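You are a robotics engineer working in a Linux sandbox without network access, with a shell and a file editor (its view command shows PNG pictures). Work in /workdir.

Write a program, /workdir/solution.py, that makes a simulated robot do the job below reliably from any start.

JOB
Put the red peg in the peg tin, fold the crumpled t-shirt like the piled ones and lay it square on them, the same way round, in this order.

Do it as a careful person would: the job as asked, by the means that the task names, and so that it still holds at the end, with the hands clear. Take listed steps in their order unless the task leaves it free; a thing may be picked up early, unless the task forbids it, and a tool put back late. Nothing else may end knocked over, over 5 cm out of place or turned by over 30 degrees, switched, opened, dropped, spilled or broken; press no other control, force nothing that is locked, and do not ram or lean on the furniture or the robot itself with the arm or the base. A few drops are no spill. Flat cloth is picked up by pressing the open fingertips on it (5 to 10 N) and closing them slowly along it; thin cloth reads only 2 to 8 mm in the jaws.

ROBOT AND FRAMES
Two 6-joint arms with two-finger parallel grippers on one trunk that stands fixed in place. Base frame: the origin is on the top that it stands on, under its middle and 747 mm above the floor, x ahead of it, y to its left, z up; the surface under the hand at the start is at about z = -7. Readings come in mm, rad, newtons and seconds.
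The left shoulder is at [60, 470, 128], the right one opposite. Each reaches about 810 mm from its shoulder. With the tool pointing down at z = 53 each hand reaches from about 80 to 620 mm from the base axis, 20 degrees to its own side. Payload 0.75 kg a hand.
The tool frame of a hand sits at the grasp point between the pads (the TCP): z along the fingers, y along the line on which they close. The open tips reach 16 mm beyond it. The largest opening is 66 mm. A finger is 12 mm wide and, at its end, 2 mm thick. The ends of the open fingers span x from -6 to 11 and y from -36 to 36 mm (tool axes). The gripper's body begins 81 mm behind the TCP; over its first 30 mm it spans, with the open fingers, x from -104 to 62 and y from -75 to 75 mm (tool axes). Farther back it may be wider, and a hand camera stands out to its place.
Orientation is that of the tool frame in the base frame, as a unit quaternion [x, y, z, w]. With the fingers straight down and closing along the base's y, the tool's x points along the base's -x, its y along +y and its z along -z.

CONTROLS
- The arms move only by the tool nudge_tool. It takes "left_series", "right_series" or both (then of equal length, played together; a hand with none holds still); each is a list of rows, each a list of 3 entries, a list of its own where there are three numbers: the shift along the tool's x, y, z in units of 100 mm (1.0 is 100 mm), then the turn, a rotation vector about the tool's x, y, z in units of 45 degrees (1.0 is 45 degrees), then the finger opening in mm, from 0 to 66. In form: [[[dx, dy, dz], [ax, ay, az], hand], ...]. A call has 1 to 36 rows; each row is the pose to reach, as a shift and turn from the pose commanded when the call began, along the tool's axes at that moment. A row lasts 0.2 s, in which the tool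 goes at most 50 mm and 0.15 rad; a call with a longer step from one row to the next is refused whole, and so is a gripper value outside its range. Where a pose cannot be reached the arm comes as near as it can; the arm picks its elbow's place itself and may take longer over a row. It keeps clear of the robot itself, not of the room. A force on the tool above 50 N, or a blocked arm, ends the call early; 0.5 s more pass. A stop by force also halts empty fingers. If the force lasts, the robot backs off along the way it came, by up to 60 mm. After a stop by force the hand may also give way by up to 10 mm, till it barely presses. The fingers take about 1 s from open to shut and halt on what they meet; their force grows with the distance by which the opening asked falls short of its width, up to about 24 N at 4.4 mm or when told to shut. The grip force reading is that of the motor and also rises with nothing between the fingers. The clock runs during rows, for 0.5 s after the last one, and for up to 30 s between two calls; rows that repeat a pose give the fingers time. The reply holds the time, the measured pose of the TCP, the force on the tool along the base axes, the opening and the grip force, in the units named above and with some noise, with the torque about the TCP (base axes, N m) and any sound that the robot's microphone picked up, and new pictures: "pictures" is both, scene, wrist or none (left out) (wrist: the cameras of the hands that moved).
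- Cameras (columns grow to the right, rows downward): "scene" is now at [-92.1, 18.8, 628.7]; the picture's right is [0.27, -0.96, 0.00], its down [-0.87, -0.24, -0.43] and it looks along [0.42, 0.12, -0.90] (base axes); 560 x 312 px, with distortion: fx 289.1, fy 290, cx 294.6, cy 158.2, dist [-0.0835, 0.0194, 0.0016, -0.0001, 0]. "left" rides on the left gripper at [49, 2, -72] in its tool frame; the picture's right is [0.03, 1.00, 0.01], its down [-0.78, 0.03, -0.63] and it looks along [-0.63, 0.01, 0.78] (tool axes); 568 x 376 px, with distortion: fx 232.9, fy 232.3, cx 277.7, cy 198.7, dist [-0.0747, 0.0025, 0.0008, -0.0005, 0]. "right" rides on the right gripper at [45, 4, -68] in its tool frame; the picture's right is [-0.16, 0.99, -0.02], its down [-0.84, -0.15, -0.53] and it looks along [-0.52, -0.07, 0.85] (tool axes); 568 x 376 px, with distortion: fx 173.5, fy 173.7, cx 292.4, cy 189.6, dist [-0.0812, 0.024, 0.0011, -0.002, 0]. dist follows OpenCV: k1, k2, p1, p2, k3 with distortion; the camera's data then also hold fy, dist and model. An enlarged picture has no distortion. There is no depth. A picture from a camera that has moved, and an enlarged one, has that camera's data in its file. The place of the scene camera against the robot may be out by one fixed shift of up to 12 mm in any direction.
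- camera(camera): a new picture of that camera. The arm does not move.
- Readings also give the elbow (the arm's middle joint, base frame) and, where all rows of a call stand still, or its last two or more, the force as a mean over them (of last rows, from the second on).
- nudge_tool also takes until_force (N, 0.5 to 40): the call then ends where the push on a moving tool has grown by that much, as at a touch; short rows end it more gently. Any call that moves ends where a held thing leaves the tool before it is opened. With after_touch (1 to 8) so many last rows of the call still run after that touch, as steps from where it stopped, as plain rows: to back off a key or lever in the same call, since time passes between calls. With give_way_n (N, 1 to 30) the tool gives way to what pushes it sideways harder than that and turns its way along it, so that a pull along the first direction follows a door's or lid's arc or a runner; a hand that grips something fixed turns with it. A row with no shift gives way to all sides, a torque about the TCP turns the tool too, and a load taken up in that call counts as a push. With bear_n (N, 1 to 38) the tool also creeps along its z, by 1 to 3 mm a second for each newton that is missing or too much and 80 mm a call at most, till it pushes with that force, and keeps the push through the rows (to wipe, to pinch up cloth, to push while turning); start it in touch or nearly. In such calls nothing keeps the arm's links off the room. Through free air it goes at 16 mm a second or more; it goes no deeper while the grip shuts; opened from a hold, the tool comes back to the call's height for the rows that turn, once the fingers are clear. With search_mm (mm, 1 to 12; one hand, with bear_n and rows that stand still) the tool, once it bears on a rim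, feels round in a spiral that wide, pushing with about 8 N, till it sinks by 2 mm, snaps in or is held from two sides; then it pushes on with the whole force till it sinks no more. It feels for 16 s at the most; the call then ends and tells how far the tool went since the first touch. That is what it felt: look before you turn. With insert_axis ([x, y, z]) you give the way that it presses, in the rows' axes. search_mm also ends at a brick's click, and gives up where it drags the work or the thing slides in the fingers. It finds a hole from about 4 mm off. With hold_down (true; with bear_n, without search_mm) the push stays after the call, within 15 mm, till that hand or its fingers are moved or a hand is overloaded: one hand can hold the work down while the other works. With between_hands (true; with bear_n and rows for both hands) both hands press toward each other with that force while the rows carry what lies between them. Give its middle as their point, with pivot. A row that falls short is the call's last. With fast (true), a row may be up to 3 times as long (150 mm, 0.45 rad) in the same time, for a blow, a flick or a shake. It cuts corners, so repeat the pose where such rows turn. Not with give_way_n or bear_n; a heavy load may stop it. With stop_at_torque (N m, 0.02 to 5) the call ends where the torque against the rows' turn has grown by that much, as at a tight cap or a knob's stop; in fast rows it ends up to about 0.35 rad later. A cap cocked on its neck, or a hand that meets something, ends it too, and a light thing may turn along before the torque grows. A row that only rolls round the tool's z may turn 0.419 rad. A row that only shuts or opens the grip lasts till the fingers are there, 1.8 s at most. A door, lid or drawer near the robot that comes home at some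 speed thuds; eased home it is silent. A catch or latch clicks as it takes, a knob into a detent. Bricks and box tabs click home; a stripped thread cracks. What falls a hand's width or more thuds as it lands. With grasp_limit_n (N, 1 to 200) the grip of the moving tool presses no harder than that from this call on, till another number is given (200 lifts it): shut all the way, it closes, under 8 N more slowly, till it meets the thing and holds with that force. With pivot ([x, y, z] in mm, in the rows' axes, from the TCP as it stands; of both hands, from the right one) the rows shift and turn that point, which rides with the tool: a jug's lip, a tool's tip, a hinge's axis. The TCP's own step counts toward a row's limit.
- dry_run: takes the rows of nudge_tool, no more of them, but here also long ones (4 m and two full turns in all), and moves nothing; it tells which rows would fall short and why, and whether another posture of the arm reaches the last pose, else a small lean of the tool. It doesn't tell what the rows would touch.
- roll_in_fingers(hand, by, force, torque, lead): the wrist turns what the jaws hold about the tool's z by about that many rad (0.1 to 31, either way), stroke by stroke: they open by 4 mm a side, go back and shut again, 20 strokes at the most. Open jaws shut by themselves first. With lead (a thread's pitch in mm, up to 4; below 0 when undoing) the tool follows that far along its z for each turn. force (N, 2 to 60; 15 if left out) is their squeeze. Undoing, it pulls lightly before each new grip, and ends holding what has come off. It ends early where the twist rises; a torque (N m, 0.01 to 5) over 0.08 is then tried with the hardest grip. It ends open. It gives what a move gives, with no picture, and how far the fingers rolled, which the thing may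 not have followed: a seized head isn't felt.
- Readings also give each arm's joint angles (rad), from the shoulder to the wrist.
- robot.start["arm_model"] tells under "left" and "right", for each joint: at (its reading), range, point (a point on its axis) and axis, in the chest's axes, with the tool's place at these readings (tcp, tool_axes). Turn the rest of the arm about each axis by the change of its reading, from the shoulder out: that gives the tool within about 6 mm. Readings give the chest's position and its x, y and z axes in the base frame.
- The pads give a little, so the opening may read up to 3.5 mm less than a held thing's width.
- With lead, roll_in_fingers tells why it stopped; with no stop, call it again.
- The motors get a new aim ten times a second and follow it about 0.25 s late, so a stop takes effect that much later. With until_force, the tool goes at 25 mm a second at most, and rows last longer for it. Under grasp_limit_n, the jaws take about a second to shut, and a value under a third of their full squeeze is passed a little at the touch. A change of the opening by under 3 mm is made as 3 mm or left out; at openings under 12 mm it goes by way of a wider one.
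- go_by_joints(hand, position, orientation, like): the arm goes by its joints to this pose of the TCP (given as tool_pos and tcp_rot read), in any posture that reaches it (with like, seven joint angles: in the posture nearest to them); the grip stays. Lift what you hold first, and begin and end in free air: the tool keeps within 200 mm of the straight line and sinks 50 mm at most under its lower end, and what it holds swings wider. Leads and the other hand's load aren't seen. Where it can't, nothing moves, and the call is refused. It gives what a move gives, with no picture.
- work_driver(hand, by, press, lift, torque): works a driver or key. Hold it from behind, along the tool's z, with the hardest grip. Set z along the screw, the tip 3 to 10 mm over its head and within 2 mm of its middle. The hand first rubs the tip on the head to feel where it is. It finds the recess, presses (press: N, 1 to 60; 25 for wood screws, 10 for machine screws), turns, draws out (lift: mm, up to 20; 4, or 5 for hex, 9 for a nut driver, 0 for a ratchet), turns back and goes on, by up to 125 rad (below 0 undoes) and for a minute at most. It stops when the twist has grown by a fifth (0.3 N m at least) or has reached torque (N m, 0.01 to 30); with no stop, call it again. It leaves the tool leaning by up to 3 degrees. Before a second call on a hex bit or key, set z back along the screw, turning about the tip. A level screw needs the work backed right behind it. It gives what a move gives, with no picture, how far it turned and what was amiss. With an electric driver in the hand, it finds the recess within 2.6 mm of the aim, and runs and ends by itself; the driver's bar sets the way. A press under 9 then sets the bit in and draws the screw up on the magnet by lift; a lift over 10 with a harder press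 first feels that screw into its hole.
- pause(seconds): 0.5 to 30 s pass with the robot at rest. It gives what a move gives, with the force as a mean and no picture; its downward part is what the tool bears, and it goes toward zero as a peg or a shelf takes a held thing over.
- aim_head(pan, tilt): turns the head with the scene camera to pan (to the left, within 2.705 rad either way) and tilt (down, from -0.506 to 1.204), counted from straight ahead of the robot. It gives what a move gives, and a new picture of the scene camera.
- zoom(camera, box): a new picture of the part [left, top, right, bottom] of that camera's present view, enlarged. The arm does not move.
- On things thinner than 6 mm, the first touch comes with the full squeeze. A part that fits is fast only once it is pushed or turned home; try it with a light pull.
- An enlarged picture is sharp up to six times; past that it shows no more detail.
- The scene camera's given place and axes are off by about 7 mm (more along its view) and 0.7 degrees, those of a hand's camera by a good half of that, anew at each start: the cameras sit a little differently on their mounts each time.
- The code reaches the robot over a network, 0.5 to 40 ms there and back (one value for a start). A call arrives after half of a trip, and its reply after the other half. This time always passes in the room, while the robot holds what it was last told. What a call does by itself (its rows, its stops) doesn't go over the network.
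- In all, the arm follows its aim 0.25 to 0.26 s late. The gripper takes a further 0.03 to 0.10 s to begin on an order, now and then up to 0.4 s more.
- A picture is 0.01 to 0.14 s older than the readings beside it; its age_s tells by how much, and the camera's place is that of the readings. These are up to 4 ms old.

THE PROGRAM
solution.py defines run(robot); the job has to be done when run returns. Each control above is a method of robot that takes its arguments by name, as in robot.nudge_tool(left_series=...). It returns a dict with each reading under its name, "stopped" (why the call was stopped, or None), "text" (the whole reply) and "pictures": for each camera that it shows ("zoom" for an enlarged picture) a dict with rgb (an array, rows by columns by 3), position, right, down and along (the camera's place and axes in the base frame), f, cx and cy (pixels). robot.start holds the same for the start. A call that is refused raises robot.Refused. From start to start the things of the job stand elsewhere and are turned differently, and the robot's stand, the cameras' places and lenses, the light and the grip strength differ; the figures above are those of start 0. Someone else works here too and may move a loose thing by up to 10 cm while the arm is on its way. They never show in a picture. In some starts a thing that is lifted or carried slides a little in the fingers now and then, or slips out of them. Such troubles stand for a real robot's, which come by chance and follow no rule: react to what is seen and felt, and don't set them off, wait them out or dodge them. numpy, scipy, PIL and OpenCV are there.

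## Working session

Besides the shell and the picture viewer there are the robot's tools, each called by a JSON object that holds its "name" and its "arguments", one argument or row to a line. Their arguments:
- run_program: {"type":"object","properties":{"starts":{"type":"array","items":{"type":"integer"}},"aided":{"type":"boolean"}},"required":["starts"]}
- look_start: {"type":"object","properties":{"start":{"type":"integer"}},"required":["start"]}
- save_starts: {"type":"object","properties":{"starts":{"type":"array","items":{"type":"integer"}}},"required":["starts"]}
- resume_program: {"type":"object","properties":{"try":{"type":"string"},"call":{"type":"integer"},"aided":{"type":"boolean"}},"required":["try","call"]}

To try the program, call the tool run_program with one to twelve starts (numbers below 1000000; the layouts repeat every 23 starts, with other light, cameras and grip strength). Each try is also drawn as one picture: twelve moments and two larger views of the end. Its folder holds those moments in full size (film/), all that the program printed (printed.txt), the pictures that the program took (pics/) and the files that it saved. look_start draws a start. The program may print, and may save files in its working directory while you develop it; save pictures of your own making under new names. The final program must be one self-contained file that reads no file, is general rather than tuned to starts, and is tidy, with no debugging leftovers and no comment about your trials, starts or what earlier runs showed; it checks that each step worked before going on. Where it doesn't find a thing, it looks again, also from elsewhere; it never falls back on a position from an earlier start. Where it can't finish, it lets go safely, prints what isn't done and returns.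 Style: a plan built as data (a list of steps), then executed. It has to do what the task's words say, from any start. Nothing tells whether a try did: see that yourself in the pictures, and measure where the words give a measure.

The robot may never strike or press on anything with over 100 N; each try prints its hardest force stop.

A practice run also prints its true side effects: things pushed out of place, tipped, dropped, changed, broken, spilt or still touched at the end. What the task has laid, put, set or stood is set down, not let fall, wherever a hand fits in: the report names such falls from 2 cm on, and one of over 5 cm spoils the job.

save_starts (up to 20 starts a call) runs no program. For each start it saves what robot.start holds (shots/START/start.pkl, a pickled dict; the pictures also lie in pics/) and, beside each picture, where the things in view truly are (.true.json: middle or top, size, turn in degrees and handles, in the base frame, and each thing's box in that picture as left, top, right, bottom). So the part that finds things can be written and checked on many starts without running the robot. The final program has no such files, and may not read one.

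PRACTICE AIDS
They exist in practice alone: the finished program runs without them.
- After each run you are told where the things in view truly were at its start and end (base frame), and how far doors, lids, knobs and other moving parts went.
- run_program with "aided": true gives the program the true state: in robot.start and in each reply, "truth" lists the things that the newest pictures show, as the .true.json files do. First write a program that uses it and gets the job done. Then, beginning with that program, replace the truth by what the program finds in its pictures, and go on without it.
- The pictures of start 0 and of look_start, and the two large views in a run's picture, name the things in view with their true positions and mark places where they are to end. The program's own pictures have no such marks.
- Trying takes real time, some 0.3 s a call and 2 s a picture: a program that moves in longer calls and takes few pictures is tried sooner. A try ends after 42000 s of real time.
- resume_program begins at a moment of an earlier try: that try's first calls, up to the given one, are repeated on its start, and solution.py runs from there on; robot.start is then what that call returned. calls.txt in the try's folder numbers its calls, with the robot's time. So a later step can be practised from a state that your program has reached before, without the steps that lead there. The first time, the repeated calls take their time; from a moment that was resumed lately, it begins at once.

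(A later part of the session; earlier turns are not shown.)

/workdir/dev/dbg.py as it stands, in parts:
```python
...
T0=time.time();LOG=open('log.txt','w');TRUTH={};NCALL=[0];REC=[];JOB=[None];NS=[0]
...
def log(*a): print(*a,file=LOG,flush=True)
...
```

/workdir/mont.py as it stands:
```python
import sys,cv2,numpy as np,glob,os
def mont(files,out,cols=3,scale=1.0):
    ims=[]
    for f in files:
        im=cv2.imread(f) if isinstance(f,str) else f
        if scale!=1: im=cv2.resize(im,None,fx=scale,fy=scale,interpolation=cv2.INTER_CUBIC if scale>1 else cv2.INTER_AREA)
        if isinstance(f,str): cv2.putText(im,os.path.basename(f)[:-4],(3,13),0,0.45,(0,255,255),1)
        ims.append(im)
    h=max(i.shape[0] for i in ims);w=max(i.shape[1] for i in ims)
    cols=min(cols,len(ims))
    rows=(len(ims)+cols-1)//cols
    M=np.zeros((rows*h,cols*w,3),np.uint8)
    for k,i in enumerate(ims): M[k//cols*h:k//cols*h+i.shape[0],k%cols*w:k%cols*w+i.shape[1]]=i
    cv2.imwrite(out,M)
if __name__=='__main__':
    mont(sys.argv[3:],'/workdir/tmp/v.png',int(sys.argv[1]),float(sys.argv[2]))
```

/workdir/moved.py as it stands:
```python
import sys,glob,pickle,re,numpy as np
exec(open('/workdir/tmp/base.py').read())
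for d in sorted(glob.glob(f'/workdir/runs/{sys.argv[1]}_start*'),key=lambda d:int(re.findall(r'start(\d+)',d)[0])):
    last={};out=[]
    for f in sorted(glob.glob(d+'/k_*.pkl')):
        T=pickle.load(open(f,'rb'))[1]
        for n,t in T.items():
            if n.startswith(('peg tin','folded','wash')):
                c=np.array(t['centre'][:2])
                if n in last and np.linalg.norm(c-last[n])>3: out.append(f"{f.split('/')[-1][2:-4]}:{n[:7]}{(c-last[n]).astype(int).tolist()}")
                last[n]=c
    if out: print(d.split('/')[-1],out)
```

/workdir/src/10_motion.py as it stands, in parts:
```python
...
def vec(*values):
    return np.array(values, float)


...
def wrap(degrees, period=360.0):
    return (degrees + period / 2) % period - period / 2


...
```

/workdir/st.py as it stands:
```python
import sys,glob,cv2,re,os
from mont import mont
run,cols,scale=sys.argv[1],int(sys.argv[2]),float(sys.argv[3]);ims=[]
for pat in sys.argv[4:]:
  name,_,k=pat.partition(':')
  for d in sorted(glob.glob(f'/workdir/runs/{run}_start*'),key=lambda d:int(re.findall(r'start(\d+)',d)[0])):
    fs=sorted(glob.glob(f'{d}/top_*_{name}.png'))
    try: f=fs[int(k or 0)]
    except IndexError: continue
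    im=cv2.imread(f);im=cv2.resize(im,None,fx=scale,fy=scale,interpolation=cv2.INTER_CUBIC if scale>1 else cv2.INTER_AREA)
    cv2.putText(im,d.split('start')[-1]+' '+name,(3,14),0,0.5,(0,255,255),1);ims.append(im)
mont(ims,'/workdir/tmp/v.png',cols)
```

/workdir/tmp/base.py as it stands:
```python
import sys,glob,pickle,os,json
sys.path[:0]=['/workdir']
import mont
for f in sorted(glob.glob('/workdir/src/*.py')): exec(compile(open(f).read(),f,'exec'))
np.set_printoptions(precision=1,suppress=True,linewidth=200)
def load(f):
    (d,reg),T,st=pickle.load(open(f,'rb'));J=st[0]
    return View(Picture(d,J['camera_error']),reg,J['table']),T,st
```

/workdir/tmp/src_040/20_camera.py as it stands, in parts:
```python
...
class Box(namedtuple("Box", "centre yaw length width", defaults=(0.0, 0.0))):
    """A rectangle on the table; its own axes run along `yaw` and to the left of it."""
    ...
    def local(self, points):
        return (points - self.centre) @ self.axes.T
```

{"name": "run_program", "arguments": {
  "starts": [0,1,2,4,5,6,9,12,13,16,17,18],
  "aided": true
}}

```text
start 0: the program ran to its end; ended at 201 s after 112 calls; force stops 0; side effects: none; picture: runs/041_start0/film.png
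truly, at the start (base frame, mm): red peg middle [97.0, -36.0, 1.0], turned 22.0 degrees; peg tin top [259.0, -184.0, -3.0], turned -94.0 degrees; green t-shirt middle [123.0, 217.0, 18.0], its own corners (two of the hem, then the upper outer ends) [[137.0, 205.0, -6.0], [124.0, 270.0, -6.0], [116.0, 312.0, -2.0], [160.0, 126.0, -6.0]], the middle of its top edge [161.0, 325.0, -6.0], 24% lying open; blue peg middle [279.0, -161.0, 5.0], turned -94.0 degrees; peg tin middle [259.0, -184.0, 10.0], turned -94.0 degrees; washing basket middle [462.0, 547.0, 30.0], turned 11.0 degrees; folded green t-shirt middle [36.0, -235.0, 24.0], turned -93.0 degrees; folded green t-shirt middle [47.0, -231.0, 3.0], turned -95.0 degrees
truly, at the end (base frame, mm): red peg middle [261.0, -206.0, 5.0], turned 86.0 degrees; peg tin top [265.0, -182.0, -3.0], turned -94.0 degrees; green t-shirt middle [35.0, -220.0, 49.0], its own corners (two of the hem, then the upper outer ends) [[125.0, -219.0, 45.0], [139.0, -279.0, 36.0], [90.0, -202.0, 35.0], [2.0, -219.0, 54.0]], the middle of its top edge [136.0, -227.0, 59.0], 25% lying open; washing basket middle [462.0, 547.0, 30.0], turned 11.0 degrees; peg tin middle [265.0, -182.0, 10.0], turned -94.0 degrees; blue peg middle [285.0, -158.0, 5.0], turned -93.0 degrees; folded green t-shirt middle [36.0, -235.0, 24.0], turned -93.0 degrees; folded green t-shirt middle [47.0, -231.0, 3.0], turned -95.0 degrees

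start 1: the program ran to its end; ended at 193 s after 112 calls; force stops 0; side effects: none; picture: runs/041_start1/film.png
truly, at the start (base frame, mm): red peg middle [273.0, 63.0, 6.0], turned -23.0 degrees; peg tin top [337.0, -160.0, 1.0], turned -117.0 degrees; green t-shirt middle [82.0, 176.0, 23.0], its own corners (two of the hem, then the upper outer ends) [[96.0, 164.0, -1.0], [84.0, 230.0, -1.0], [77.0, 271.0, 3.0], [118.0, 84.0, -1.0]], the middle of its top edge [122.0, 284.0, -1.0], 24% lying open; blue peg middle [366.0, -145.0, 9.0], turned -117.0 degrees; peg tin middle [337.0, -160.0, 14.0], turned -117.0 degrees; folded green t-shirt middle [8.0, -235.0, 29.0], turned -95.0 degrees; folded green t-shirt middle [18.0, -234.0, 8.0], turned -98.0 degrees; washing basket middle [464.0, 498.0, 31.0], turned 42.0 degrees
truly, at the end (base frame, mm): red peg middle [323.0, -166.0, 9.0], turned -121.0 degrees; peg tin top [334.0, -159.0, 1.0], turned -119.0 degrees; green t-shirt middle [-4.0, -201.0, 56.0], its own corners (two of the hem, then the upper outer ends) [[41.0, -191.0, 64.0], [107.0, -219.0, 44.0], [27.0, -198.0, 40.0], [-21.0, -224.0, 68.0]], the middle of its top edge [94.0, -234.0, 61.0], 24% lying open; washing basket middle [464.0, 498.0, 31.0], turned 42.0 degrees; peg tin middle [334.0, -159.0, 14.0], turned -119.0 degrees; blue peg middle [364.0, -145.0, 9.0], turned -118.0 degrees; folded green t-shirt middle [9.0, -203.0, 29.0], turned -100.0 degrees; folded green t-shirt middle [19.0, -207.0, 8.0], turned -102.0 degrees

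start 2: the program ran to its end; ended at 189 s after 112 calls; force stops 0; side effects: none; picture: runs/041_start2/film.png
truly, at the start (base frame, mm): red peg middle [186.0, 58.0, 6.0], turned -177.0 degrees; peg tin top [360.0, -199.0, 2.0], turned -96.0 degrees; green t-shirt middle [171.0, 227.0, 24.0], its own corners (two of the hem, then the upper outer ends) [[190.0, 226.0, -1.0], [140.0, 270.0, -1.0], [108.0, 298.0, 3.0], [256.0, 177.0, -1.0]], the middle of its top edge [136.0, 336.0, -1.0], 24% lying open; blue peg middle [380.0, -175.0, 10.0], turned -96.0 degrees; peg tin middle [360.0, -199.0, 14.0], turned -96.0 degrees; washing basket middle [375.0, 636.0, 34.0], turned 4.0 degrees; folded green t-shirt middle [103.0, -227.0, 29.0], turned -89.0 degrees; folded green t-shirt middle [113.0, -227.0, 8.0], turned -92.0 degrees
truly, at the end (base frame, mm): red peg middle [351.0, -219.0, 10.0], turned -98.0 degrees; peg tin top [359.0, -201.0, 2.0], turned -98.0 degrees; green t-shirt middle [84.0, -193.0, 58.0], its own corners (two of the hem, then the upper outer ends) [[174.0, -167.0, 58.0], [145.0, -138.0, 41.0], [82.0, -160.0, 40.0], [87.0, -230.0, 48.0]], the middle of its top edge [196.0, -213.0, 48.0], 22% lying open; washing basket middle [375.0, 636.0, 34.0], turned 4.0 degrees; peg tin middle [359.0, -201.0, 14.0], turned -98.0 degrees; blue peg middle [383.0, -178.0, 10.0], turned -96.0 degrees; folded green t-shirt middle [116.0, -209.0, 8.0], turned -88.0 degrees; folded green t-shirt middle [110.0, -187.0, 29.0], turned -83.0 degrees

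start 4: the program ran to its end; ended at 186 s after 111 calls; force stops 0; side effects: none; picture: runs/041_start4/film.png
truly, at the start (base frame, mm): red peg middle [286.0, 109.0, 3.0], turned 86.0 degrees; peg tin top [311.0, -159.0, -1.0], turned -94.0 degrees; green t-shirt middle [151.0, 206.0, 20.0], its own corners (two of the hem, then the upper outer ends) [[170.0, 207.0, -4.0], [116.0, 246.0, -4.0], [82.0, 271.0, 0.0], [240.0, 164.0, -4.0]], the middle of its top edge [105.0, 311.0, -4.0], 24% lying open; blue peg middle [332.0, -136.0, 8.0], turned -94.0 degrees; peg tin middle [311.0, -159.0, 13.0], turned -94.0 degrees; washing basket middle [414.0, 529.0, 30.0], turned 35.0 degrees; folded green t-shirt middle [35.0, -241.0, 26.0], turned -91.0 degrees; folded green t-shirt middle [45.0, -239.0, 5.0], turned -93.0 degrees
truly, at the end (base frame, mm): red peg middle [307.0, -174.0, 8.0], turned 86.0 degrees; peg tin top [310.0, -159.0, -1.0], turned -94.0 degrees; green t-shirt middle [21.0, -241.0, 51.0], its own corners (two of the hem, then the upper outer ends) [[111.0, -235.0, 46.0], [123.0, -252.0, 38.0], [20.0, -225.0, 37.0], [46.0, -279.0, 57.0]], the middle of its top edge [126.0, -254.0, 49.0], 24% lying open; washing basket middle [414.0, 529.0, 30.0], turned 35.0 degrees; peg tin middle [310.0, -159.0, 13.0], turned -94.0 degrees; blue peg middle [334.0, -137.0, 8.0], turned -90.0 degrees; folded green t-shirt middle [36.0, -234.0, 26.0], turned -90.0 degrees; folded green t-shirt middle [46.0, -236.0, 5.0], turned -92.0 degrees

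start 5: the program ran to its end; ended at 197 s after 111 calls; force stops 0; side effects: none; picture: runs/041_start5/film.png
truly, at the start (base frame, mm): red peg middle [129.0, -20.0, 0.0], turned 166.0 degrees; peg tin top [283.0, -207.0, -4.0], turned -105.0 degrees; green t-shirt middle [121.0, 207.0, 18.0], its own corners (two of the hem, then the upper outer ends) [[136.0, 195.0, -7.0], [122.0, 260.0, -7.0], [113.0, 301.0, -3.0], [160.0, 116.0, -7.0]], the middle of its top edge [157.0, 316.0, -6.0], 24% lying open; blue peg middle [307.0, -189.0, 4.0], turned -105.0 degrees; peg tin middle [283.0, -207.0, 9.0], turned -105.0 degrees; folded green t-shirt middle [39.0, -248.0, 23.0], turned -84.0 degrees; folded green t-shirt middle [50.0, -242.0, 2.0], turned -86.0 degrees; washing basket middle [364.0, 581.0, 27.0], turned -55.0 degrees
truly, at the end (base frame, mm): red peg middle [274.0, -226.0, 4.0], turned -106.0 degrees; peg tin top [284.0, -209.0, -4.0], turned -105.0 degrees; green t-shirt middle [46.0, -245.0, 49.0], its own corners (two of the hem, then the upper outer ends) [[82.0, -226.0, 51.0], [153.0, -266.0, 35.0], [101.0, -222.0, 35.0], [52.0, -197.0, 36.0]], the middle of its top edge [143.0, -240.0, 46.0], 25% lying open; washing basket middle [364.0, 581.0, 27.0], turned -55.0 degrees; peg tin middle [284.0, -209.0, 9.0], turned -105.0 degrees; blue peg middle [311.0, -192.0, 4.0], turned -102.0 degrees; folded green t-shirt middle [39.0, -248.0, 23.0], turned -84.0 degrees; folded green t-shirt middle [50.0, -242.0, 2.0], turned -86.0 degrees

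start 6: the program ran to its end; ended at 70 s after 57 calls; force stops 0; side effects: none; picture: runs/041_start6/film.png
truly, at the start (base frame, mm): red peg middle [101.0, 33.0, 4.0], turned -149.0 degrees; peg tin top [231.0, -192.0, 1.0], turned -62.0 degrees; green t-shirt middle [137.0, 202.0, 22.0], its own corners (two of the hem, then the upper outer ends) [[155.0, 204.0, -2.0], [99.0, 240.0, -2.0], [63.0, 262.0, 2.0], [229.0, 167.0, -2.0]], the middle of its top edge [84.0, 304.0, -2.0], 24% lying open; washing basket middle [375.0, 583.0, 32.0], turned 6.0 degrees; peg tin middle [231.0, -192.0, 15.0], turned -62.0 degrees; blue peg middle [235.0, -159.0, 9.0], turned -62.0 degrees
truly, at the end (base frame, mm): red peg middle [249.0, -219.0, 9.0], turned -65.0 degrees; peg tin top [232.0, -191.0, 1.0], turned -62.0 degrees; green t-shirt middle [137.0, 202.0, 22.0], its own corners (two of the hem, then the upper outer ends) [[155.0, 204.0, -2.0], [99.0, 240.0, -2.0], [63.0, 262.0, 2.0], [229.0, 167.0, -2.0]], the middle of its top edge [84.0, 304.0, -2.0], 24% lying open; peg tin middle [232.0, -191.0, 15.0], turned -62.0 degrees; blue peg middle [236.0, -159.0, 9.0], turned -62.0 degrees; washing basket middle [375.0, 583.0, 32.0], turned 6.0 degrees; folded green t-shirt middle [-1.0, -191.0, 28.0], turned -85.0 degrees; folded green t-shirt middle [10.0, -185.0, 7.0], turned -87.0 degrees
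TROUBLE take_sleeves a hand did not get to its place

start 9: the program ran to its end; ended at 199 s after 111 calls; force stops 0; side effects: none; picture: runs/041_start9/film.png
truly, at the start (base frame, mm): red peg middle [252.0, 42.0, 6.0], turned -20.0 degrees; peg tin top [318.0, -135.0, 3.0], turned -61.0 degrees; green t-shirt middle [198.0, 171.0, 24.0], its own corners (two of the hem, then the upper outer ends) [[216.0, 168.0, 0.0], [170.0, 217.0, 0.0], [141.0, 247.0, 4.0], [279.0, 114.0, -1.0]], the middle of its top edge [171.0, 283.0, 0.0], 24% lying open; blue peg middle [322.0, -102.0, 10.0], turned -61.0 degrees; peg tin middle [318.0, -135.0, 16.0], turned -61.0 degrees; washing basket middle [497.0, 622.0, 32.0], turned 2.0 degrees; folded green t-shirt middle [57.0, -188.0, 30.0], turned -90.0 degrees; folded green t-shirt middle [67.0, -184.0, 9.0], turned -92.0 degrees
truly, at the end (base frame, mm): red peg middle [328.0, -158.0, 10.0], turned 119.0 degrees; peg tin top [324.0, -137.0, 3.0], turned -61.0 degrees; green t-shirt middle [46.0, -177.0, 57.0], its own corners (two of the hem, then the upper outer ends) [[128.0, -162.0, 56.0], [110.0, -131.0, 42.0], [84.0, -178.0, 41.0], [43.0, -209.0, 50.0]], the middle of its top edge [152.0, -185.0, 46.0], 23% lying open; washing basket middle [497.0, 622.0, 32.0], turned 2.0 degrees; peg tin middle [324.0, -137.0, 16.0], turned -61.0 degrees; folded green t-shirt middle [60.0, -184.0, 30.0], turned -87.0 degrees; blue peg middle [330.0, -101.0, 10.0], turned -57.0 degrees; folded green t-shirt middle [68.0, -182.0, 9.0], turned -92.0 degrees

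start 12: the program ran to its end; ended at 200 s after 111 calls; force stops 0; side effects: none; picture: runs/041_start12/film.png
truly, at the start (base frame, mm): red peg middle [110.0, 3.0, 6.0], turned 65.0 degrees; peg tin top [325.0, -128.0, 3.0], turned -77.0 degrees; green t-shirt middle [135.0, 174.0, 24.0], its own corners (two of the hem, then the upper outer ends) [[151.0, 166.0, 0.0], [125.0, 227.0, 0.0], [108.0, 265.0, 4.0], [191.0, 93.0, 0.0]], the middle of its top edge [149.0, 288.0, 0.0], 24% lying open; blue peg middle [339.0, -97.0, 10.0], turned -77.0 degrees; peg tin middle [325.0, -128.0, 15.0], turned -77.0 degrees; folded green t-shirt middle [32.0, -235.0, 30.0], turned -97.0 degrees; folded green t-shirt middle [42.0, -234.0, 9.0], turned -100.0 degrees; washing basket middle [495.0, 568.0, 34.0], turned 11.0 degrees
truly, at the end (base frame, mm): red peg middle [319.0, -162.0, 10.0], turned 104.0 degrees; peg tin top [320.0, -142.0, 3.0], turned -76.0 degrees; green t-shirt middle [20.0, -216.0, 56.0], its own corners (two of the hem, then the upper outer ends) [[62.0, -199.0, 62.0], [118.0, -211.0, 42.0], [49.0, -219.0, 41.0], [6.0, -257.0, 60.0]], the middle of its top edge [125.0, -230.0, 59.0], 25% lying open; washing basket middle [495.0, 568.0, 34.0], turned 11.0 degrees; peg tin middle [320.0, -142.0, 15.0], turned -76.0 degrees; folded green t-shirt middle [35.0, -225.0, 30.0], turned -94.0 degrees; folded green t-shirt middle [42.0, -233.0, 9.0], turned -100.0 degrees; blue peg middle [334.0, -110.0, 10.0], turned -74.0 degrees

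start 13: the program ran to its end; ended at 194 s after 112 calls; force stops 0; side effects: none; picture: runs/041_start13/film.png
truly, at the start (base frame, mm): red peg middle [318.0, -11.0, 6.0], turned -63.0 degrees; peg tin top [234.0, -275.0, 3.0], turned -106.0 degrees; green t-shirt middle [171.0, 163.0, 24.0], its own corners (two of the hem, then the upper outer ends) [[190.0, 162.0, 0.0], [142.0, 208.0, 0.0], [111.0, 237.0, 4.0], [254.0, 110.0, -1.0]], the middle of its top edge [140.0, 274.0, 0.0], 24% lying open; blue peg middle [259.0, -255.0, 11.0], turned -106.0 degrees; peg tin middle [234.0, -275.0, 17.0], turned -106.0 degrees; washing basket middle [459.0, 440.0, 32.0], turned -22.0 degrees; folded green t-shirt middle [-18.0, -229.0, 29.0], turned -91.0 degrees
truly, at the end (base frame, mm): red peg middle [228.0, -284.0, 11.0], turned -108.0 degrees; peg tin top [235.0, -277.0, 3.0], turned -106.0 degrees; green t-shirt middle [-35.0, -207.0, 56.0], its own corners (two of the hem, then the upper outer ends) [[62.0, -186.0, 47.0], [19.0, -177.0, 41.0], [-22.0, -211.0, 42.0], [-26.0, -252.0, 49.0]], the middle of its top edge [79.0, -226.0, 46.0], 24% lying open; washing basket middle [459.0, 440.0, 32.0], turned -22.0 degrees; peg tin middle [235.0, -277.0, 17.0], turned -106.0 degrees; blue peg middle [263.0, -257.0, 11.0], turned -103.0 degrees; folded green t-shirt middle [-14.0, -219.0, 29.0], turned -86.0 degrees; folded green t-shirt middle [-4.0, -219.0, 8.0], turned -93.0 degrees

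start 16: the program ran to its end; ended at 193 s after 112 calls; force stops 0; side effects: none; picture: runs/041_start16/film.png
truly, at the start (base frame, mm): red peg middle [382.0, 118.0, 7.0], turned -147.0 degrees; peg tin top [323.0, -153.0, 3.0], turned -83.0 degrees; green t-shirt middle [172.0, 190.0, 24.0], its own corners (two of the hem, then the upper outer ends) [[190.0, 184.0, 0.0], [153.0, 240.0, 0.0], [129.0, 275.0, 4.0], [242.0, 120.0, 0.0]], the middle of its top edge [165.0, 305.0, 0.0], 24% lying open; blue peg middle [338.0, -128.0, 11.0], turned -83.0 degrees; peg tin middle [323.0, -153.0, 16.0], turned -83.0 degrees; folded green t-shirt middle [29.0, -180.0, 30.0], turned -97.0 degrees; folded green t-shirt middle [39.0, -180.0, 9.0], turned -100.0 degrees; washing basket middle [478.0, 528.0, 34.0], turned 3.0 degrees
truly, at the end (base frame, mm): red peg middle [320.0, -180.0, 11.0], turned -85.0 degrees; peg tin top [320.0, -154.0, 3.0], turned -87.0 degrees; green t-shirt middle [24.0, -161.0, 59.0], its own corners (two of the hem, then the upper outer ends) [[117.0, -170.0, 60.0], [138.0, -141.0, 42.0], [66.0, -188.0, 41.0], [-9.0, -192.0, 71.0]], the middle of its top edge [117.0, -192.0, 68.0], 21% lying open; washing basket middle [478.0, 528.0, 34.0], turned 3.0 degrees; peg tin middle [320.0, -154.0, 16.0], turned -87.0 degrees; blue peg middle [337.0, -129.0, 11.0], turned -87.0 degrees; folded green t-shirt middle [29.0, -183.0, 30.0], turned -96.0 degrees; folded green t-shirt middle [40.0, -181.0, 9.0], turned -98.0 degrees

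start 17: the program ran to its end; ended at 195 s after 113 calls; force stops 0; side effects: none; picture: runs/041_start17/film.png
truly, at the start (base frame, mm): red peg middle [302.0, 114.0, 5.0], turned -155.0 degrees; peg tin top [338.0, -138.0, 1.0], turned -73.0 degrees; green t-shirt middle [176.0, 220.0, 23.0], its own corners (two of the hem, then the upper outer ends) [[191.0, 209.0, -2.0], [174.0, 273.0, -1.0], [162.0, 314.0, 3.0], [220.0, 132.0, -2.0]], the middle of its top edge [206.0, 331.0, -1.0], 24% lying open; blue peg middle [348.0, -107.0, 10.0], turned -73.0 degrees; peg tin middle [338.0, -138.0, 16.0], turned -73.0 degrees; washing basket middle [491.0, 604.0, 33.0], turned -3.0 degrees; folded green t-shirt middle [56.0, -254.0, 28.0], turned -91.0 degrees; folded green t-shirt middle [66.0, -251.0, 7.0], turned -93.0 degrees
truly, at the end (base frame, mm): red peg middle [346.0, -157.0, 10.0], turned -68.0 degrees; peg tin top [336.0, -144.0, 1.0], turned -72.0 degrees; green t-shirt middle [44.0, -223.0, 55.0], its own corners (two of the hem, then the upper outer ends) [[143.0, -187.0, 40.0], [105.0, -168.0, 40.0], [91.0, -169.0, 40.0], [40.0, -263.0, 48.0]], the middle of its top edge [158.0, -245.0, 49.0], 23% lying open; washing basket middle [491.0, 604.0, 33.0], turned -3.0 degrees; peg tin middle [336.0, -144.0, 16.0], turned -72.0 degrees; folded green t-shirt middle [66.0, -250.0, 7.0], turned -93.0 degrees; folded green t-shirt middle [61.0, -213.0, 28.0], turned -83.0 degrees; blue peg middle [347.0, -110.0, 10.0], turned -71.0 degrees

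start 18: the program ran to its end; ended at 196 s after 116 calls; force stops 0; side effects: none; picture: runs/041_start18/film.png
truly, at the start (base frame, mm): red peg middle [118.0, 27.0, -1.0], turned 6.0 degrees; peg tin top [384.0, -84.0, -5.0], turned -76.0 degrees; green t-shirt middle [117.0, 213.0, 16.0], its own corners (two of the hem, then the upper outer ends) [[133.0, 203.0, -8.0], [111.0, 266.0, -8.0], [97.0, 306.0, -4.0], [167.0, 128.0, -9.0]], the middle of its top edge [140.0, 326.0, -8.0], 24% lying open; blue peg middle [396.0, -55.0, 3.0], turned -76.0 degrees; peg tin middle [384.0, -84.0, 9.0], turned -76.0 degrees; folded green t-shirt middle [61.0, -244.0, 22.0], turned -88.0 degrees; washing basket middle [455.0, 585.0, 26.0], turned -23.0 degrees; folded green t-shirt middle [71.0, -240.0, 1.0], turned -91.0 degrees
truly, at the end (base frame, mm): red peg middle [386.0, -107.0, 3.0], turned 104.0 degrees; peg tin top [384.0, -84.0, -5.0], turned -76.0 degrees; green t-shirt middle [41.0, -226.0, 47.0], its own corners (two of the hem, then the upper outer ends) [[137.0, -199.0, 34.0], [109.0, -183.0, 33.0], [47.0, -190.0, 41.0], [73.0, -245.0, 52.0]], the middle of its top edge [158.0, -244.0, 42.0], 25% lying open; washing basket middle [455.0, 585.0, 26.0], turned -23.0 degrees; folded green t-shirt middle [63.0, -227.0, 22.0], turned -84.0 degrees; folded green t-shirt middle [72.0, -234.0, 1.0], turned -89.0 degrees; peg tin middle [384.0, -84.0, 9.0], turned -76.0 degrees; blue peg middle [397.0, -54.0, 3.0], turned -76.0 degrees
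TROUBLE fold_in_half a hand did not get to its place
```

```bash
cd /workdir; python3 st.py 041 6 0.72 fold_in_half:0 lay_on_pile:0 && cp tmp/v.png tmp/v1.png && python3 st.py 041 6 1.25 laid final
```

```text
(no output)
```

View /workdir/tmp/v1.png

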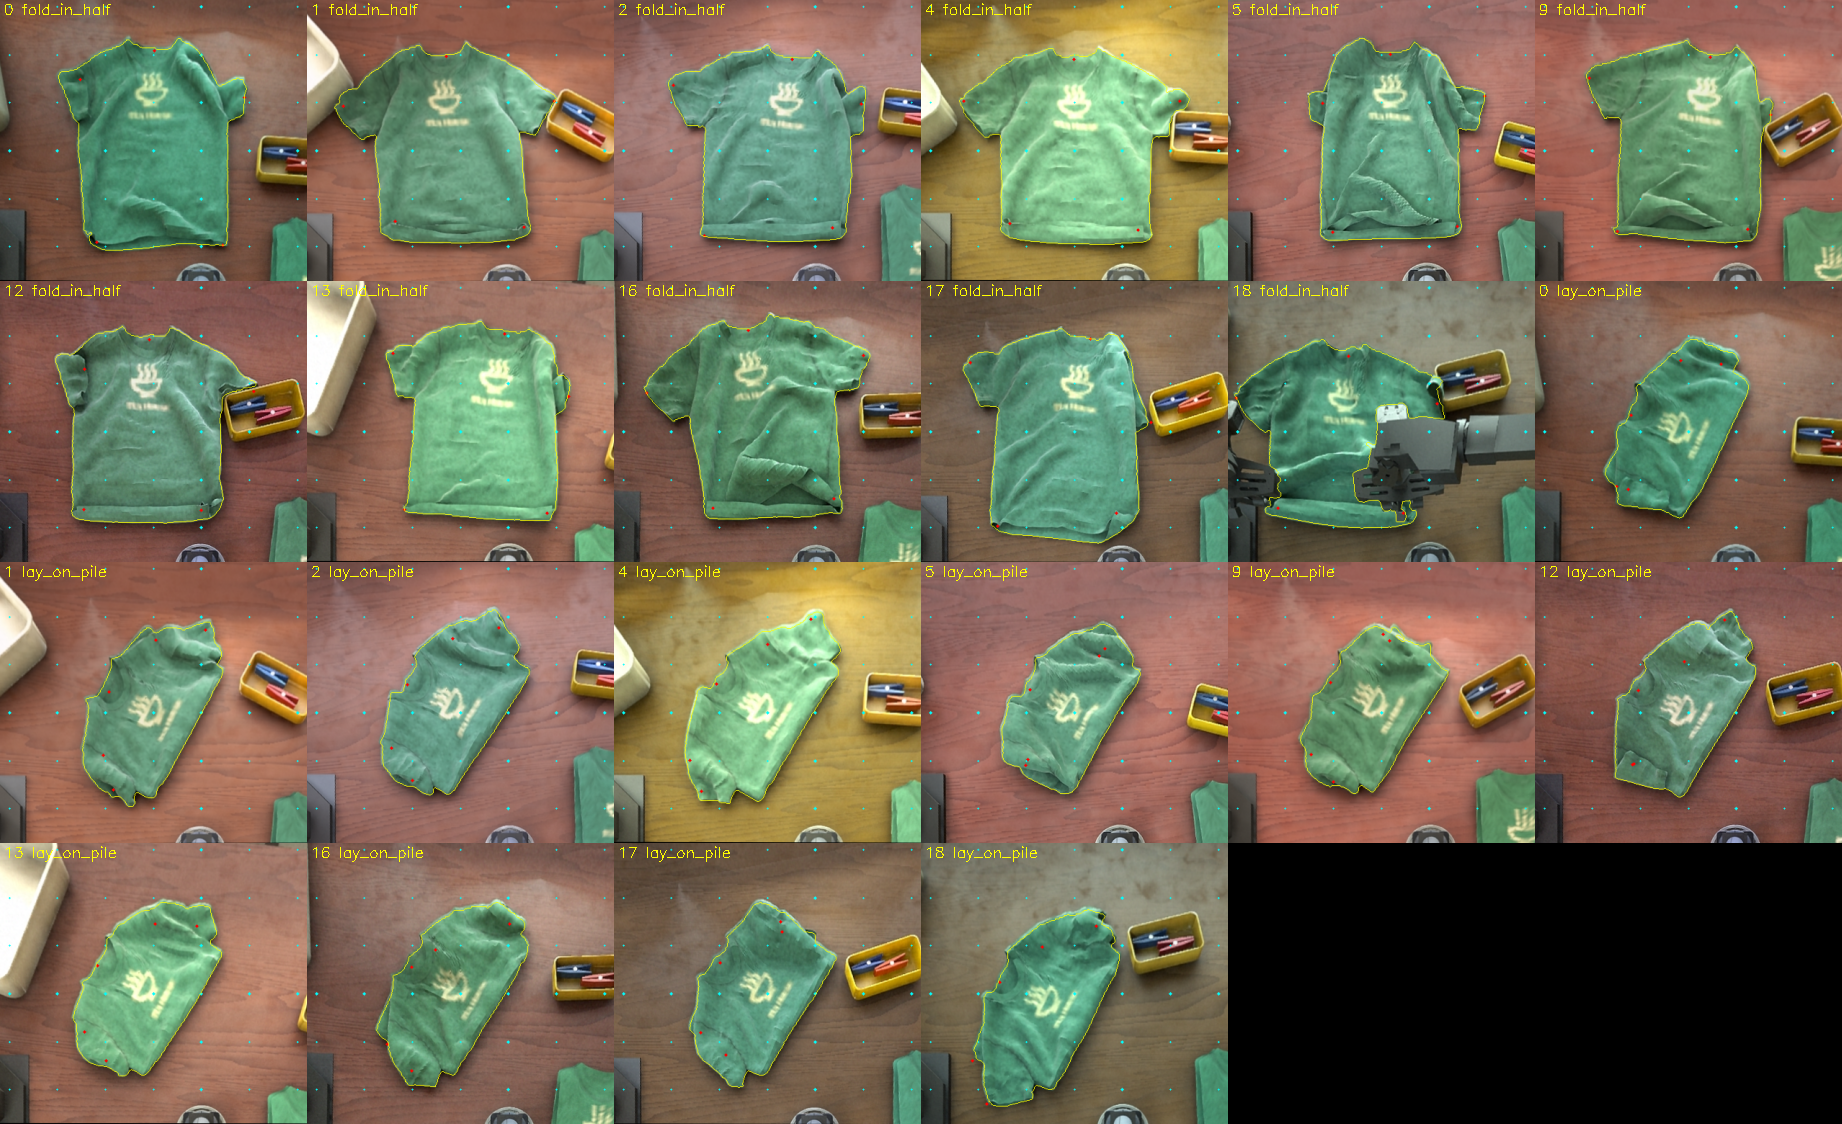

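View /workdir/tmp/v.png

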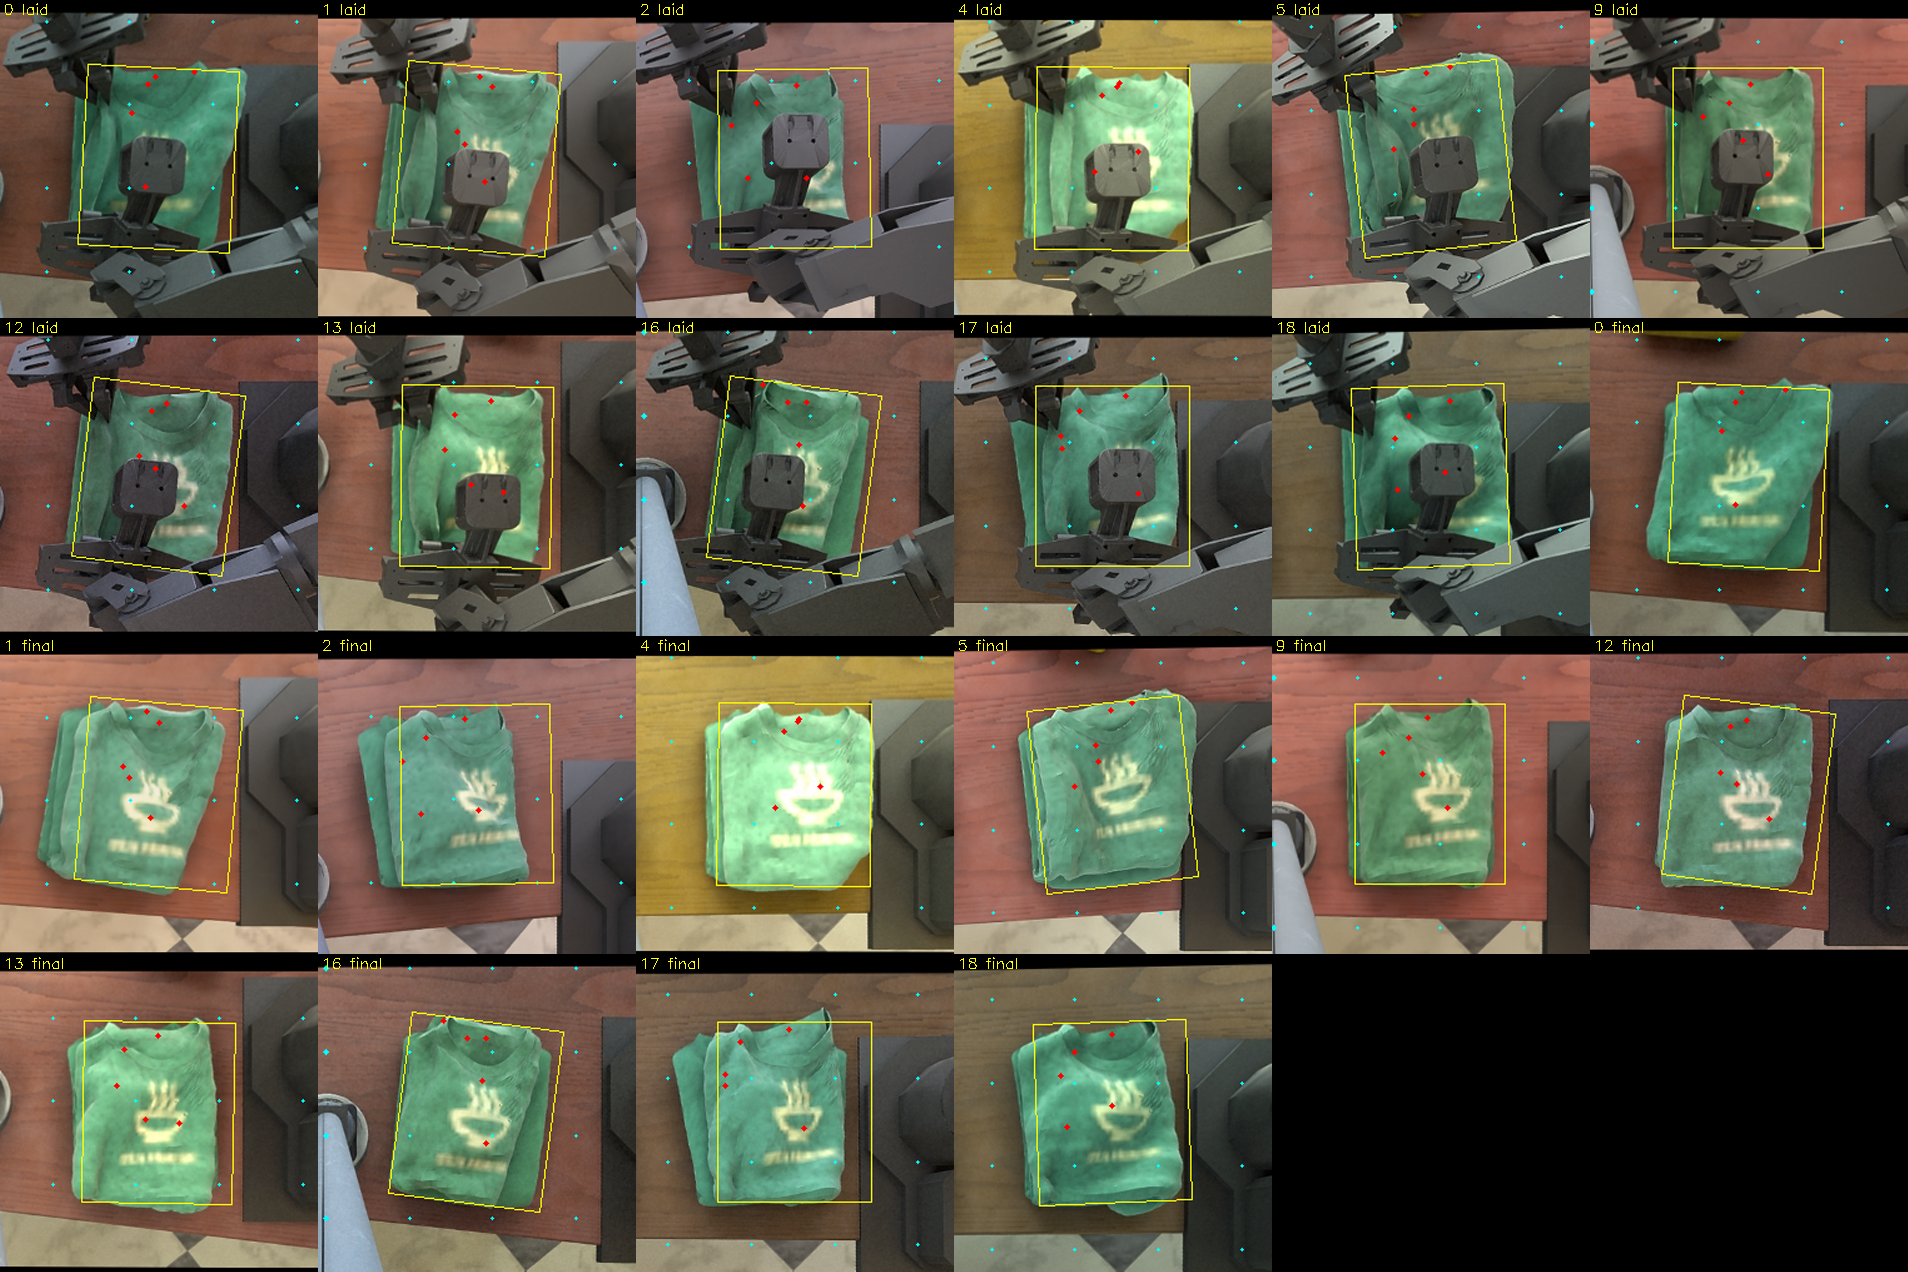

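```bash
cd /workdir
cp -r src tmp/src_041; cat > ev.py <<'E'
exec(open('/workdir/tmp/base.py').read())
import re
for run in sys.argv[1:]:
  for d in sorted(glob.glob(f'/workdir/runs/{run}_start*'),key=lambda d:int(re.findall(r'start(\d+)',d)[0])):
    fs=sorted(glob.glob(d+'/k_*_final.pkl'))
    if not fs: continue
    v,T,st=load(fs[-1]);T0=load(sorted(glob.glob(d+'/k_*'))[0])[1]
    if 'green t-shirt' not in T: continue
    s,p,p0=T['green t-shirt'],T['folded green t-shirt'],T0['folded green t-shirt'];B=Box(vec(*p0['centre'][:2]),p0['yaw']+90)
    c=B.local(np.array(s['corners'])[:,:2]);c=np.array([c[np.argmax(c@k)] for k in((1,1),(1,-1),(-1,-1),(-1,1))]);seen=Box(*st[0]['pile'][1])
    i=lambda a:np.round(a).astype(int).tolist()
    print(d.split('/')[-1],'FL FR RR RL',i(c),'top',round(s['top_z']-p['foot_top_z'][1]),'neck',i(B.local(vec(*s['neck'][:2]))),'hem',i(B.local(np.array(s['own_corners'])[:2,:2])),'pile moved',i(B.local(vec(*p['centre'][:2]))),p['yaw']-p0['yaw'],'seen',i(B.local(seen.centre)),round(wrap(seen.yaw-B.yaw,180)),open(d+'/log.txt').readline().strip())
E
python3 ev.py 041; python3 moved.py 041 | cut -c1-220; for s in 0 1 2 4 5 6 9 12 13 16 17 18; do echo == $s $(grep -E "pinch>grip" runs/041_start$s/log.txt | sed -E 's/[^o]* o([0-9.]+)[^o]*/\1 /g' | tr '\n' '|'); grep -E "stopped|reach|TROUBLE" runs/041_start$s/log.txt | grep -v "lower" | cut -c1-260; done
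```

```text
041_start0 FL FR RR RL [[92, 90], [102, -82], [-99, -20], [-101, 111]] top 41 neck [99, 13] hem [[88, 21], [105, -39]] pile moved [0, 0] 0.0 seen [-1, 0] 0 {}
041_start1 FL FR RR RL [[81, 96], [104, -56], [-118, -17], [-101, 118]] top 47 neck [86, 8] hem [[29, 47], [97, 25]] pile moved [-2, 32] -5.0 seen [0, 1] 0 {'bite': 62, 'back': 52}
041_start2 FL FR RR RL [[76, 108], [116, -25], [-108, -43], [-106, 96]] top 49 neck [93, 12] hem [[72, 59], [44, 88]] pile moved [8, 40] 6.0 seen [3, 0] 0 {'bite': 40, 'back': 44}
041_start4 FL FR RR RL [[87, 82], [98, -83], [-112, -47], [-114, 75]] top 47 neck [91, -11] hem [[76, 7], [88, -9]] pile moved [1, 7] 1.0 seen [1, -7] 1 {'side': -92}
041_start5 FL FR RR RL [[90, 85], [122, -84], [-93, -54], [-92, 98]] top 49 neck [104, -3] hem [[45, 17], [111, -30]] pile moved [0, 0] 0.0 seen [4, 5] 0 {'bite': 62, 'back': 52, 'side': -92}
041_start9 FL FR RR RL [[79, 92], [106, -65], [-110, -52], [-103, 80]] top 51 neck [95, 3] hem [[71, 26], [53, 57]] pile moved [3, 4] 3.0 seen [2, 0] 0 {'bite': 40, 'back': 44, 'crease': 90}
041_start12 FL FR RR RL [[72, 105], [117, -50], [-96, -57], [-118, 91]] top 47 neck [92, 16] hem [[25, 39], [82, 34]] pile moved [2, 10] 3.0 seen [4, 3] 0 {}
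041_start13 FL FR RR RL [[88, 91], [107, -55], [-118, -44], [-107, 99]] top 52 neck [97, 5] hem [[79, 44], [36, 53]] pile moved [4, 10] 5.0 seen [5, 2] 0 {'bite': 62, 'back': 52, 'crease': 90}
041_start16 FL FR RR RL [[108, 62], [111, -56], [-114, -26], [-100, 92]] top 50 neck [89, -1] hem [[86, 21], [103, 52]] pile moved [0, -3] 1.0 seen [-1, -1] 0 {'side': -92, 'crease': 90}
041_start17 FL FR RR RL [[94, 96], [125, -33], [-101, -39], [-106, 93]] top 52 neck [102, 11] hem [[86, 69], [47, 87]] pile moved [4, 41] 8.0 seen [3, 3] 1 {}
041_start18 FL FR RR RL [[81, 105], [110, -47], [-112, -58], [-110, 92]] top 55 neck [97, -3] hem [[78, 42], [50, 59]] pile moved [3, 17] 4.0 seen [4, -1] 0 {}
041_start1 ['08_laid:folded [-1, 10]', '08_laid:folded [-1, 7]', '09_final:folded [2, 22]', '09_final:folded [2, 20]']
041_start2 ['08_laid:folded [5, 27]', '09_final:folded [2, 13]', '09_final:folded [3, 15]']
041_start4 ['08_laid:folded [1, 6]']
041_start9 ['05_lay_on_pile:peg tin[1, -5]', '09_final:folded [3, 4]']
041_start12 ['05_lay_on_pile:peg tin[-5, -14]', '09_final:folded [3, 10]']
041_start13 ['09_final:folded [4, 10]', '09_final:folded [1, 3]']
041_start16 ['09_final:folded [1, -3]']
041_start17 ['05_lay_on_pile:peg tin[-2, -6]', '08_laid:folded [5, 21]', '09_final:folded [0, 20]']
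041_start18 ['10_final:folded [2, 17]', '10_final:folded [1, 6]']
== 0 4.1 |6.5 |4.1 o1.9 F[5 8 7] |3.6 o2.2 F[0 2 6] |7.4 o6.5 F[ 0 -2 5] |
== 1 3.4 |5.0 |4.1 o4.9 F[-4 -4 7] |3.1 o7.7 F[0 1 8] |7.6 o5.2 F[1 4 9] |
== 2 2.2 |4.2 |3.2 o4.2 F[7 9 9] |4.5 o3.8 F[ 1 2 10] |4.8 o4.2 F[0 0 8] |
== 4 3.6 |5.0 |4.7 o2.9 F[3 1 8] |3.2 o3.6 F[ 0 -1 8] |6.5 o6.8 F[1 1 7] |
== 5 4.2 |3.8 |2.3 o4.6 F[-8 -9 5] |3.1 o3.6 F[-2 -1 9] |7.1 o4.8 F[0 3 7] |
== 6
#56 t=69.4 pinch>hover l[137 332  98] o40.0 F[ 2 -1  3] ['left hand out of reach, approached as far as the arm can: row 16 (row 16: joint 6 at its end (1 is at the shou']
TROUBLE take_sleeves a hand did not get to its place
== 9 2.3 |5.1 |2.0 o4.3 F[-4 -6 7] |4.3 o4.7 F[-2 -4 6] |5.1 o4.3 F[-1 -8 7] |
== 12 2.8 |4.9 |5.2 o4.5 F[0 0 7] |5.2 o3.5 F[-2 -1 9] |7.0 o7.7 F[1 6 9] |
== 13 2.6 |4.3 |5.0 o3.3 F[2 5 7] |4.6 o6.6 F[0 1 8] |6.3 o7.6 F[1 6 8] |
== 16 3.0 |3.3 |3.6 o2.4 F[-5 -5 4] |4.8 o3.0 F[-1 -2 7] |6.0 o3.6 F[-1 4 6] |
== 17 2.2 |3.7 |4.1 o4.1 F[-2 -3 8] |3.7 o6.7 F[2 1 9] |5.2 o7.0 F[ 0 -5 7] |
== 18 2.6 |4.0 |4.6 o4.6 F[-1 -5 6] |5.3 o3.3 F[2 5 8] |6.3 o6.3 F[1 1 8] |
#79 t=122.0 lay_by_hem>park l[134 337  11] o22.4 F[ 1 -2 -3] r[132  49   9] o22.1 F[ 1  3 -5] ["left hand out of reach, approached as far as the arm can: row 1 (row 1: the arm would meet the robot's body; s"]
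#82 t=124.3 pinch>hover l[140 330  14] o45.5 F[ 9 -9 -4] r[140  55  18] o46.2 F[-1 -5 -3] ["left hand out of reach, approached as far as the arm can: row 1 (row 1: the arm would meet the robot's body; s"]
TROUBLE fold_in_half a hand did not get to its place
```

```bash
cd /workdir && sed -n '/== lay_by_hem/,$p' runs/041_start17/log.txt | cut -c1-250; python3 st.py 041 6 1.2 over down
```

```text
== lay_by_hem: resume at call 82 t=131.8 real=806
   shirt fold_in_half [[103, 260, 22], [131, 12, 9], [319, -59, -1], [444, 317, 1], [493, 67, -1]] 0.84 28.0
   prof [290. 112.] -8.2 l[133, 140, 142, 144, 146, 148, 151, 152, 192, 212, 232, 230, 166, 128, 68] r[109, 143, 164, 164, 159, 152, 148, 142, 151, 154, 139, 123, 112, 99, 78] [185, 203, 218, 210, 224, 202, 117] [-207, -218, -216, -214, -212, -211, -
#84 t=135.0 pinch>hover l[312 240  20] o45.9 F[0 0 4] r[274 -10  22] o45.9 F[0 1 3] 
#85 t=135.7 pinch>hover l[309 239   8] o45.9 F[1 0 4] r[273 -13   9] o45.9 F[0 0 4] 
#86 t=137.6 pinch>bear l[309 238   3] o45.9 F[2 0 9] 
#87 t=139.6 pinch>bear r[274 -11   0] o45.9 F[ 0 -1  9] 
#88 t=145.1 pinch>grip l[308 237   2] o3.7 F[-1  0  4] r[274 -11   0] o6.7 F[2 1 9] 
#89 t=151.8 fold_in_half>carry l[146 113   7] o4.1 F[-1  7  2] r[368 -15   7] o4.1 F[10 12  4] 
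#90 t=152.8 fold_in_half>grip l[145 112   6] o20.0 F[-2  7  1] r[367 -16   7] o20.0 F[2 4 1] 
#91 t=153.7 fold_in_half l[134  94  19] o20.0 F[0 8 0] r[355 -38  11] o20.0 F[ 9 12 -3] 
#92 t=158.6 fold_in_half>park l[297 437 187] o20.0 F[-6  0 -4] r[ 302 -439  174] o20.0 F[5 0 2] 
== fold_in_half: resume at call 93 t=159.6 real=1070
   shirt lay_on_pile [[219, 239, -1], [450, 73, -1], [429, 70, 15], [172, 187, -2], [365, 199, 9]] 0.44 48.0
   prof [245.  25.] 60 l[143, 189, 190, 182, 177, 159, 134, 51] r[149, 152, 165, 166, 174, 172, 169, 83] [199, 206, 222, 225, 216, 220, 212] [10, 10, 10, 8, 4, 4, 4]
#96 t=163.2 pinch>hover l[255 227  21] o50.0 F[ 1 -1  4] r[180 102  21] o50.0 F[1 1 3] 
#97 t=163.9 pinch>hover l[252 227   8] o50.0 F[1 0 6] r[180 100   9] o50.0 F[1 1 4] 
#98 t=165.8 pinch>bear l[252 226   7] o50.0 F[1 2 8] 
#99 t=167.8 pinch>bear r[180 102   5] o50.0 F[0 1 8] 
#100 t=173.3 pinch>grip l[252 226   7] o5.2 F[0 0 5] r[181 102   4] o7.0 F[ 0 -5  7] 
places {'left': np.float64(59.694691076407835), 'right': np.float64(-87.69469107640782)} 10.337168574084167 225.72655072689983
#101 t=179.4 lay_on_pile>carry l[ 117 -180  333] o4.8 F[-4  9 -6] r[ -34 -204  346] o6.7 F[ 5 -3 -5] 
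   shirt over [[131, -190, 291], [104, -180, 74], [91, -212, 40], [38, -181, 220], [153, -200, 254]] 0.11 360.0
#103 t=181.8 lay_on_pile>carry l[ 119 -306  213] o4.8 F[-3 14  3] r[ -33 -325  233] o6.7 F[-3  5  3] 
   shirt down [[126, -324, 169], [108, -216, 47], [92, -212, 40], [30, -313, 100], [153, -332, 139]] 0.17 248.0
#105 t=184.2 lay_on_pile>carry l[ 120 -209   70] o4.4 F[  5 -19  -3] r[ -29 -224   89] o6.7 F[ 3 -6  0] 
#106 t=185.4 lay_on_pile>carry l[ 119 -183   56] o4.8 F[  3 -14   4] r[ -23 -185   54] o6.7 F[ 3 -8  5] 
   shirt laid [[138, -212, 40], [108, -190, 39], [92, -191, 39], [38, -282, 48], [156, -268, 47]] 0.22 93.0
#108 t=186.8 lay_on_pile>grip l[ 119 -183   56] o20.0 F[ 0  1 -1] r[ -23 -183   53] o19.6 F[ 1 -4  2] 
#109 t=189.1 lay_on_pile l[ 121 -218  158] o20.0 F[-5 17 -3] r[ -25 -221  157] o19.6 F[-3  7  1] 
#110 t=191.4 lay_on_pile l[329  57 177] o20.0 F[  9 -14   4] r[ 199 -205  182] o19.6 F[-4 -6 -4] 
#111 t=194.0 lay_on_pile>park l[302 438 189] o20.0 F[ 6 -1  2] r[ 297 -440  175] o19.6 F[-5  1 -3] 
   shirt final [[143, -187, 40], [105, -168, 40], [91, -169, 40], [40, -263, 48], [158, -245, 49]] 0.23 91.0
== lay_on_pile: resume at call 113 t=195.0 real=1451
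```

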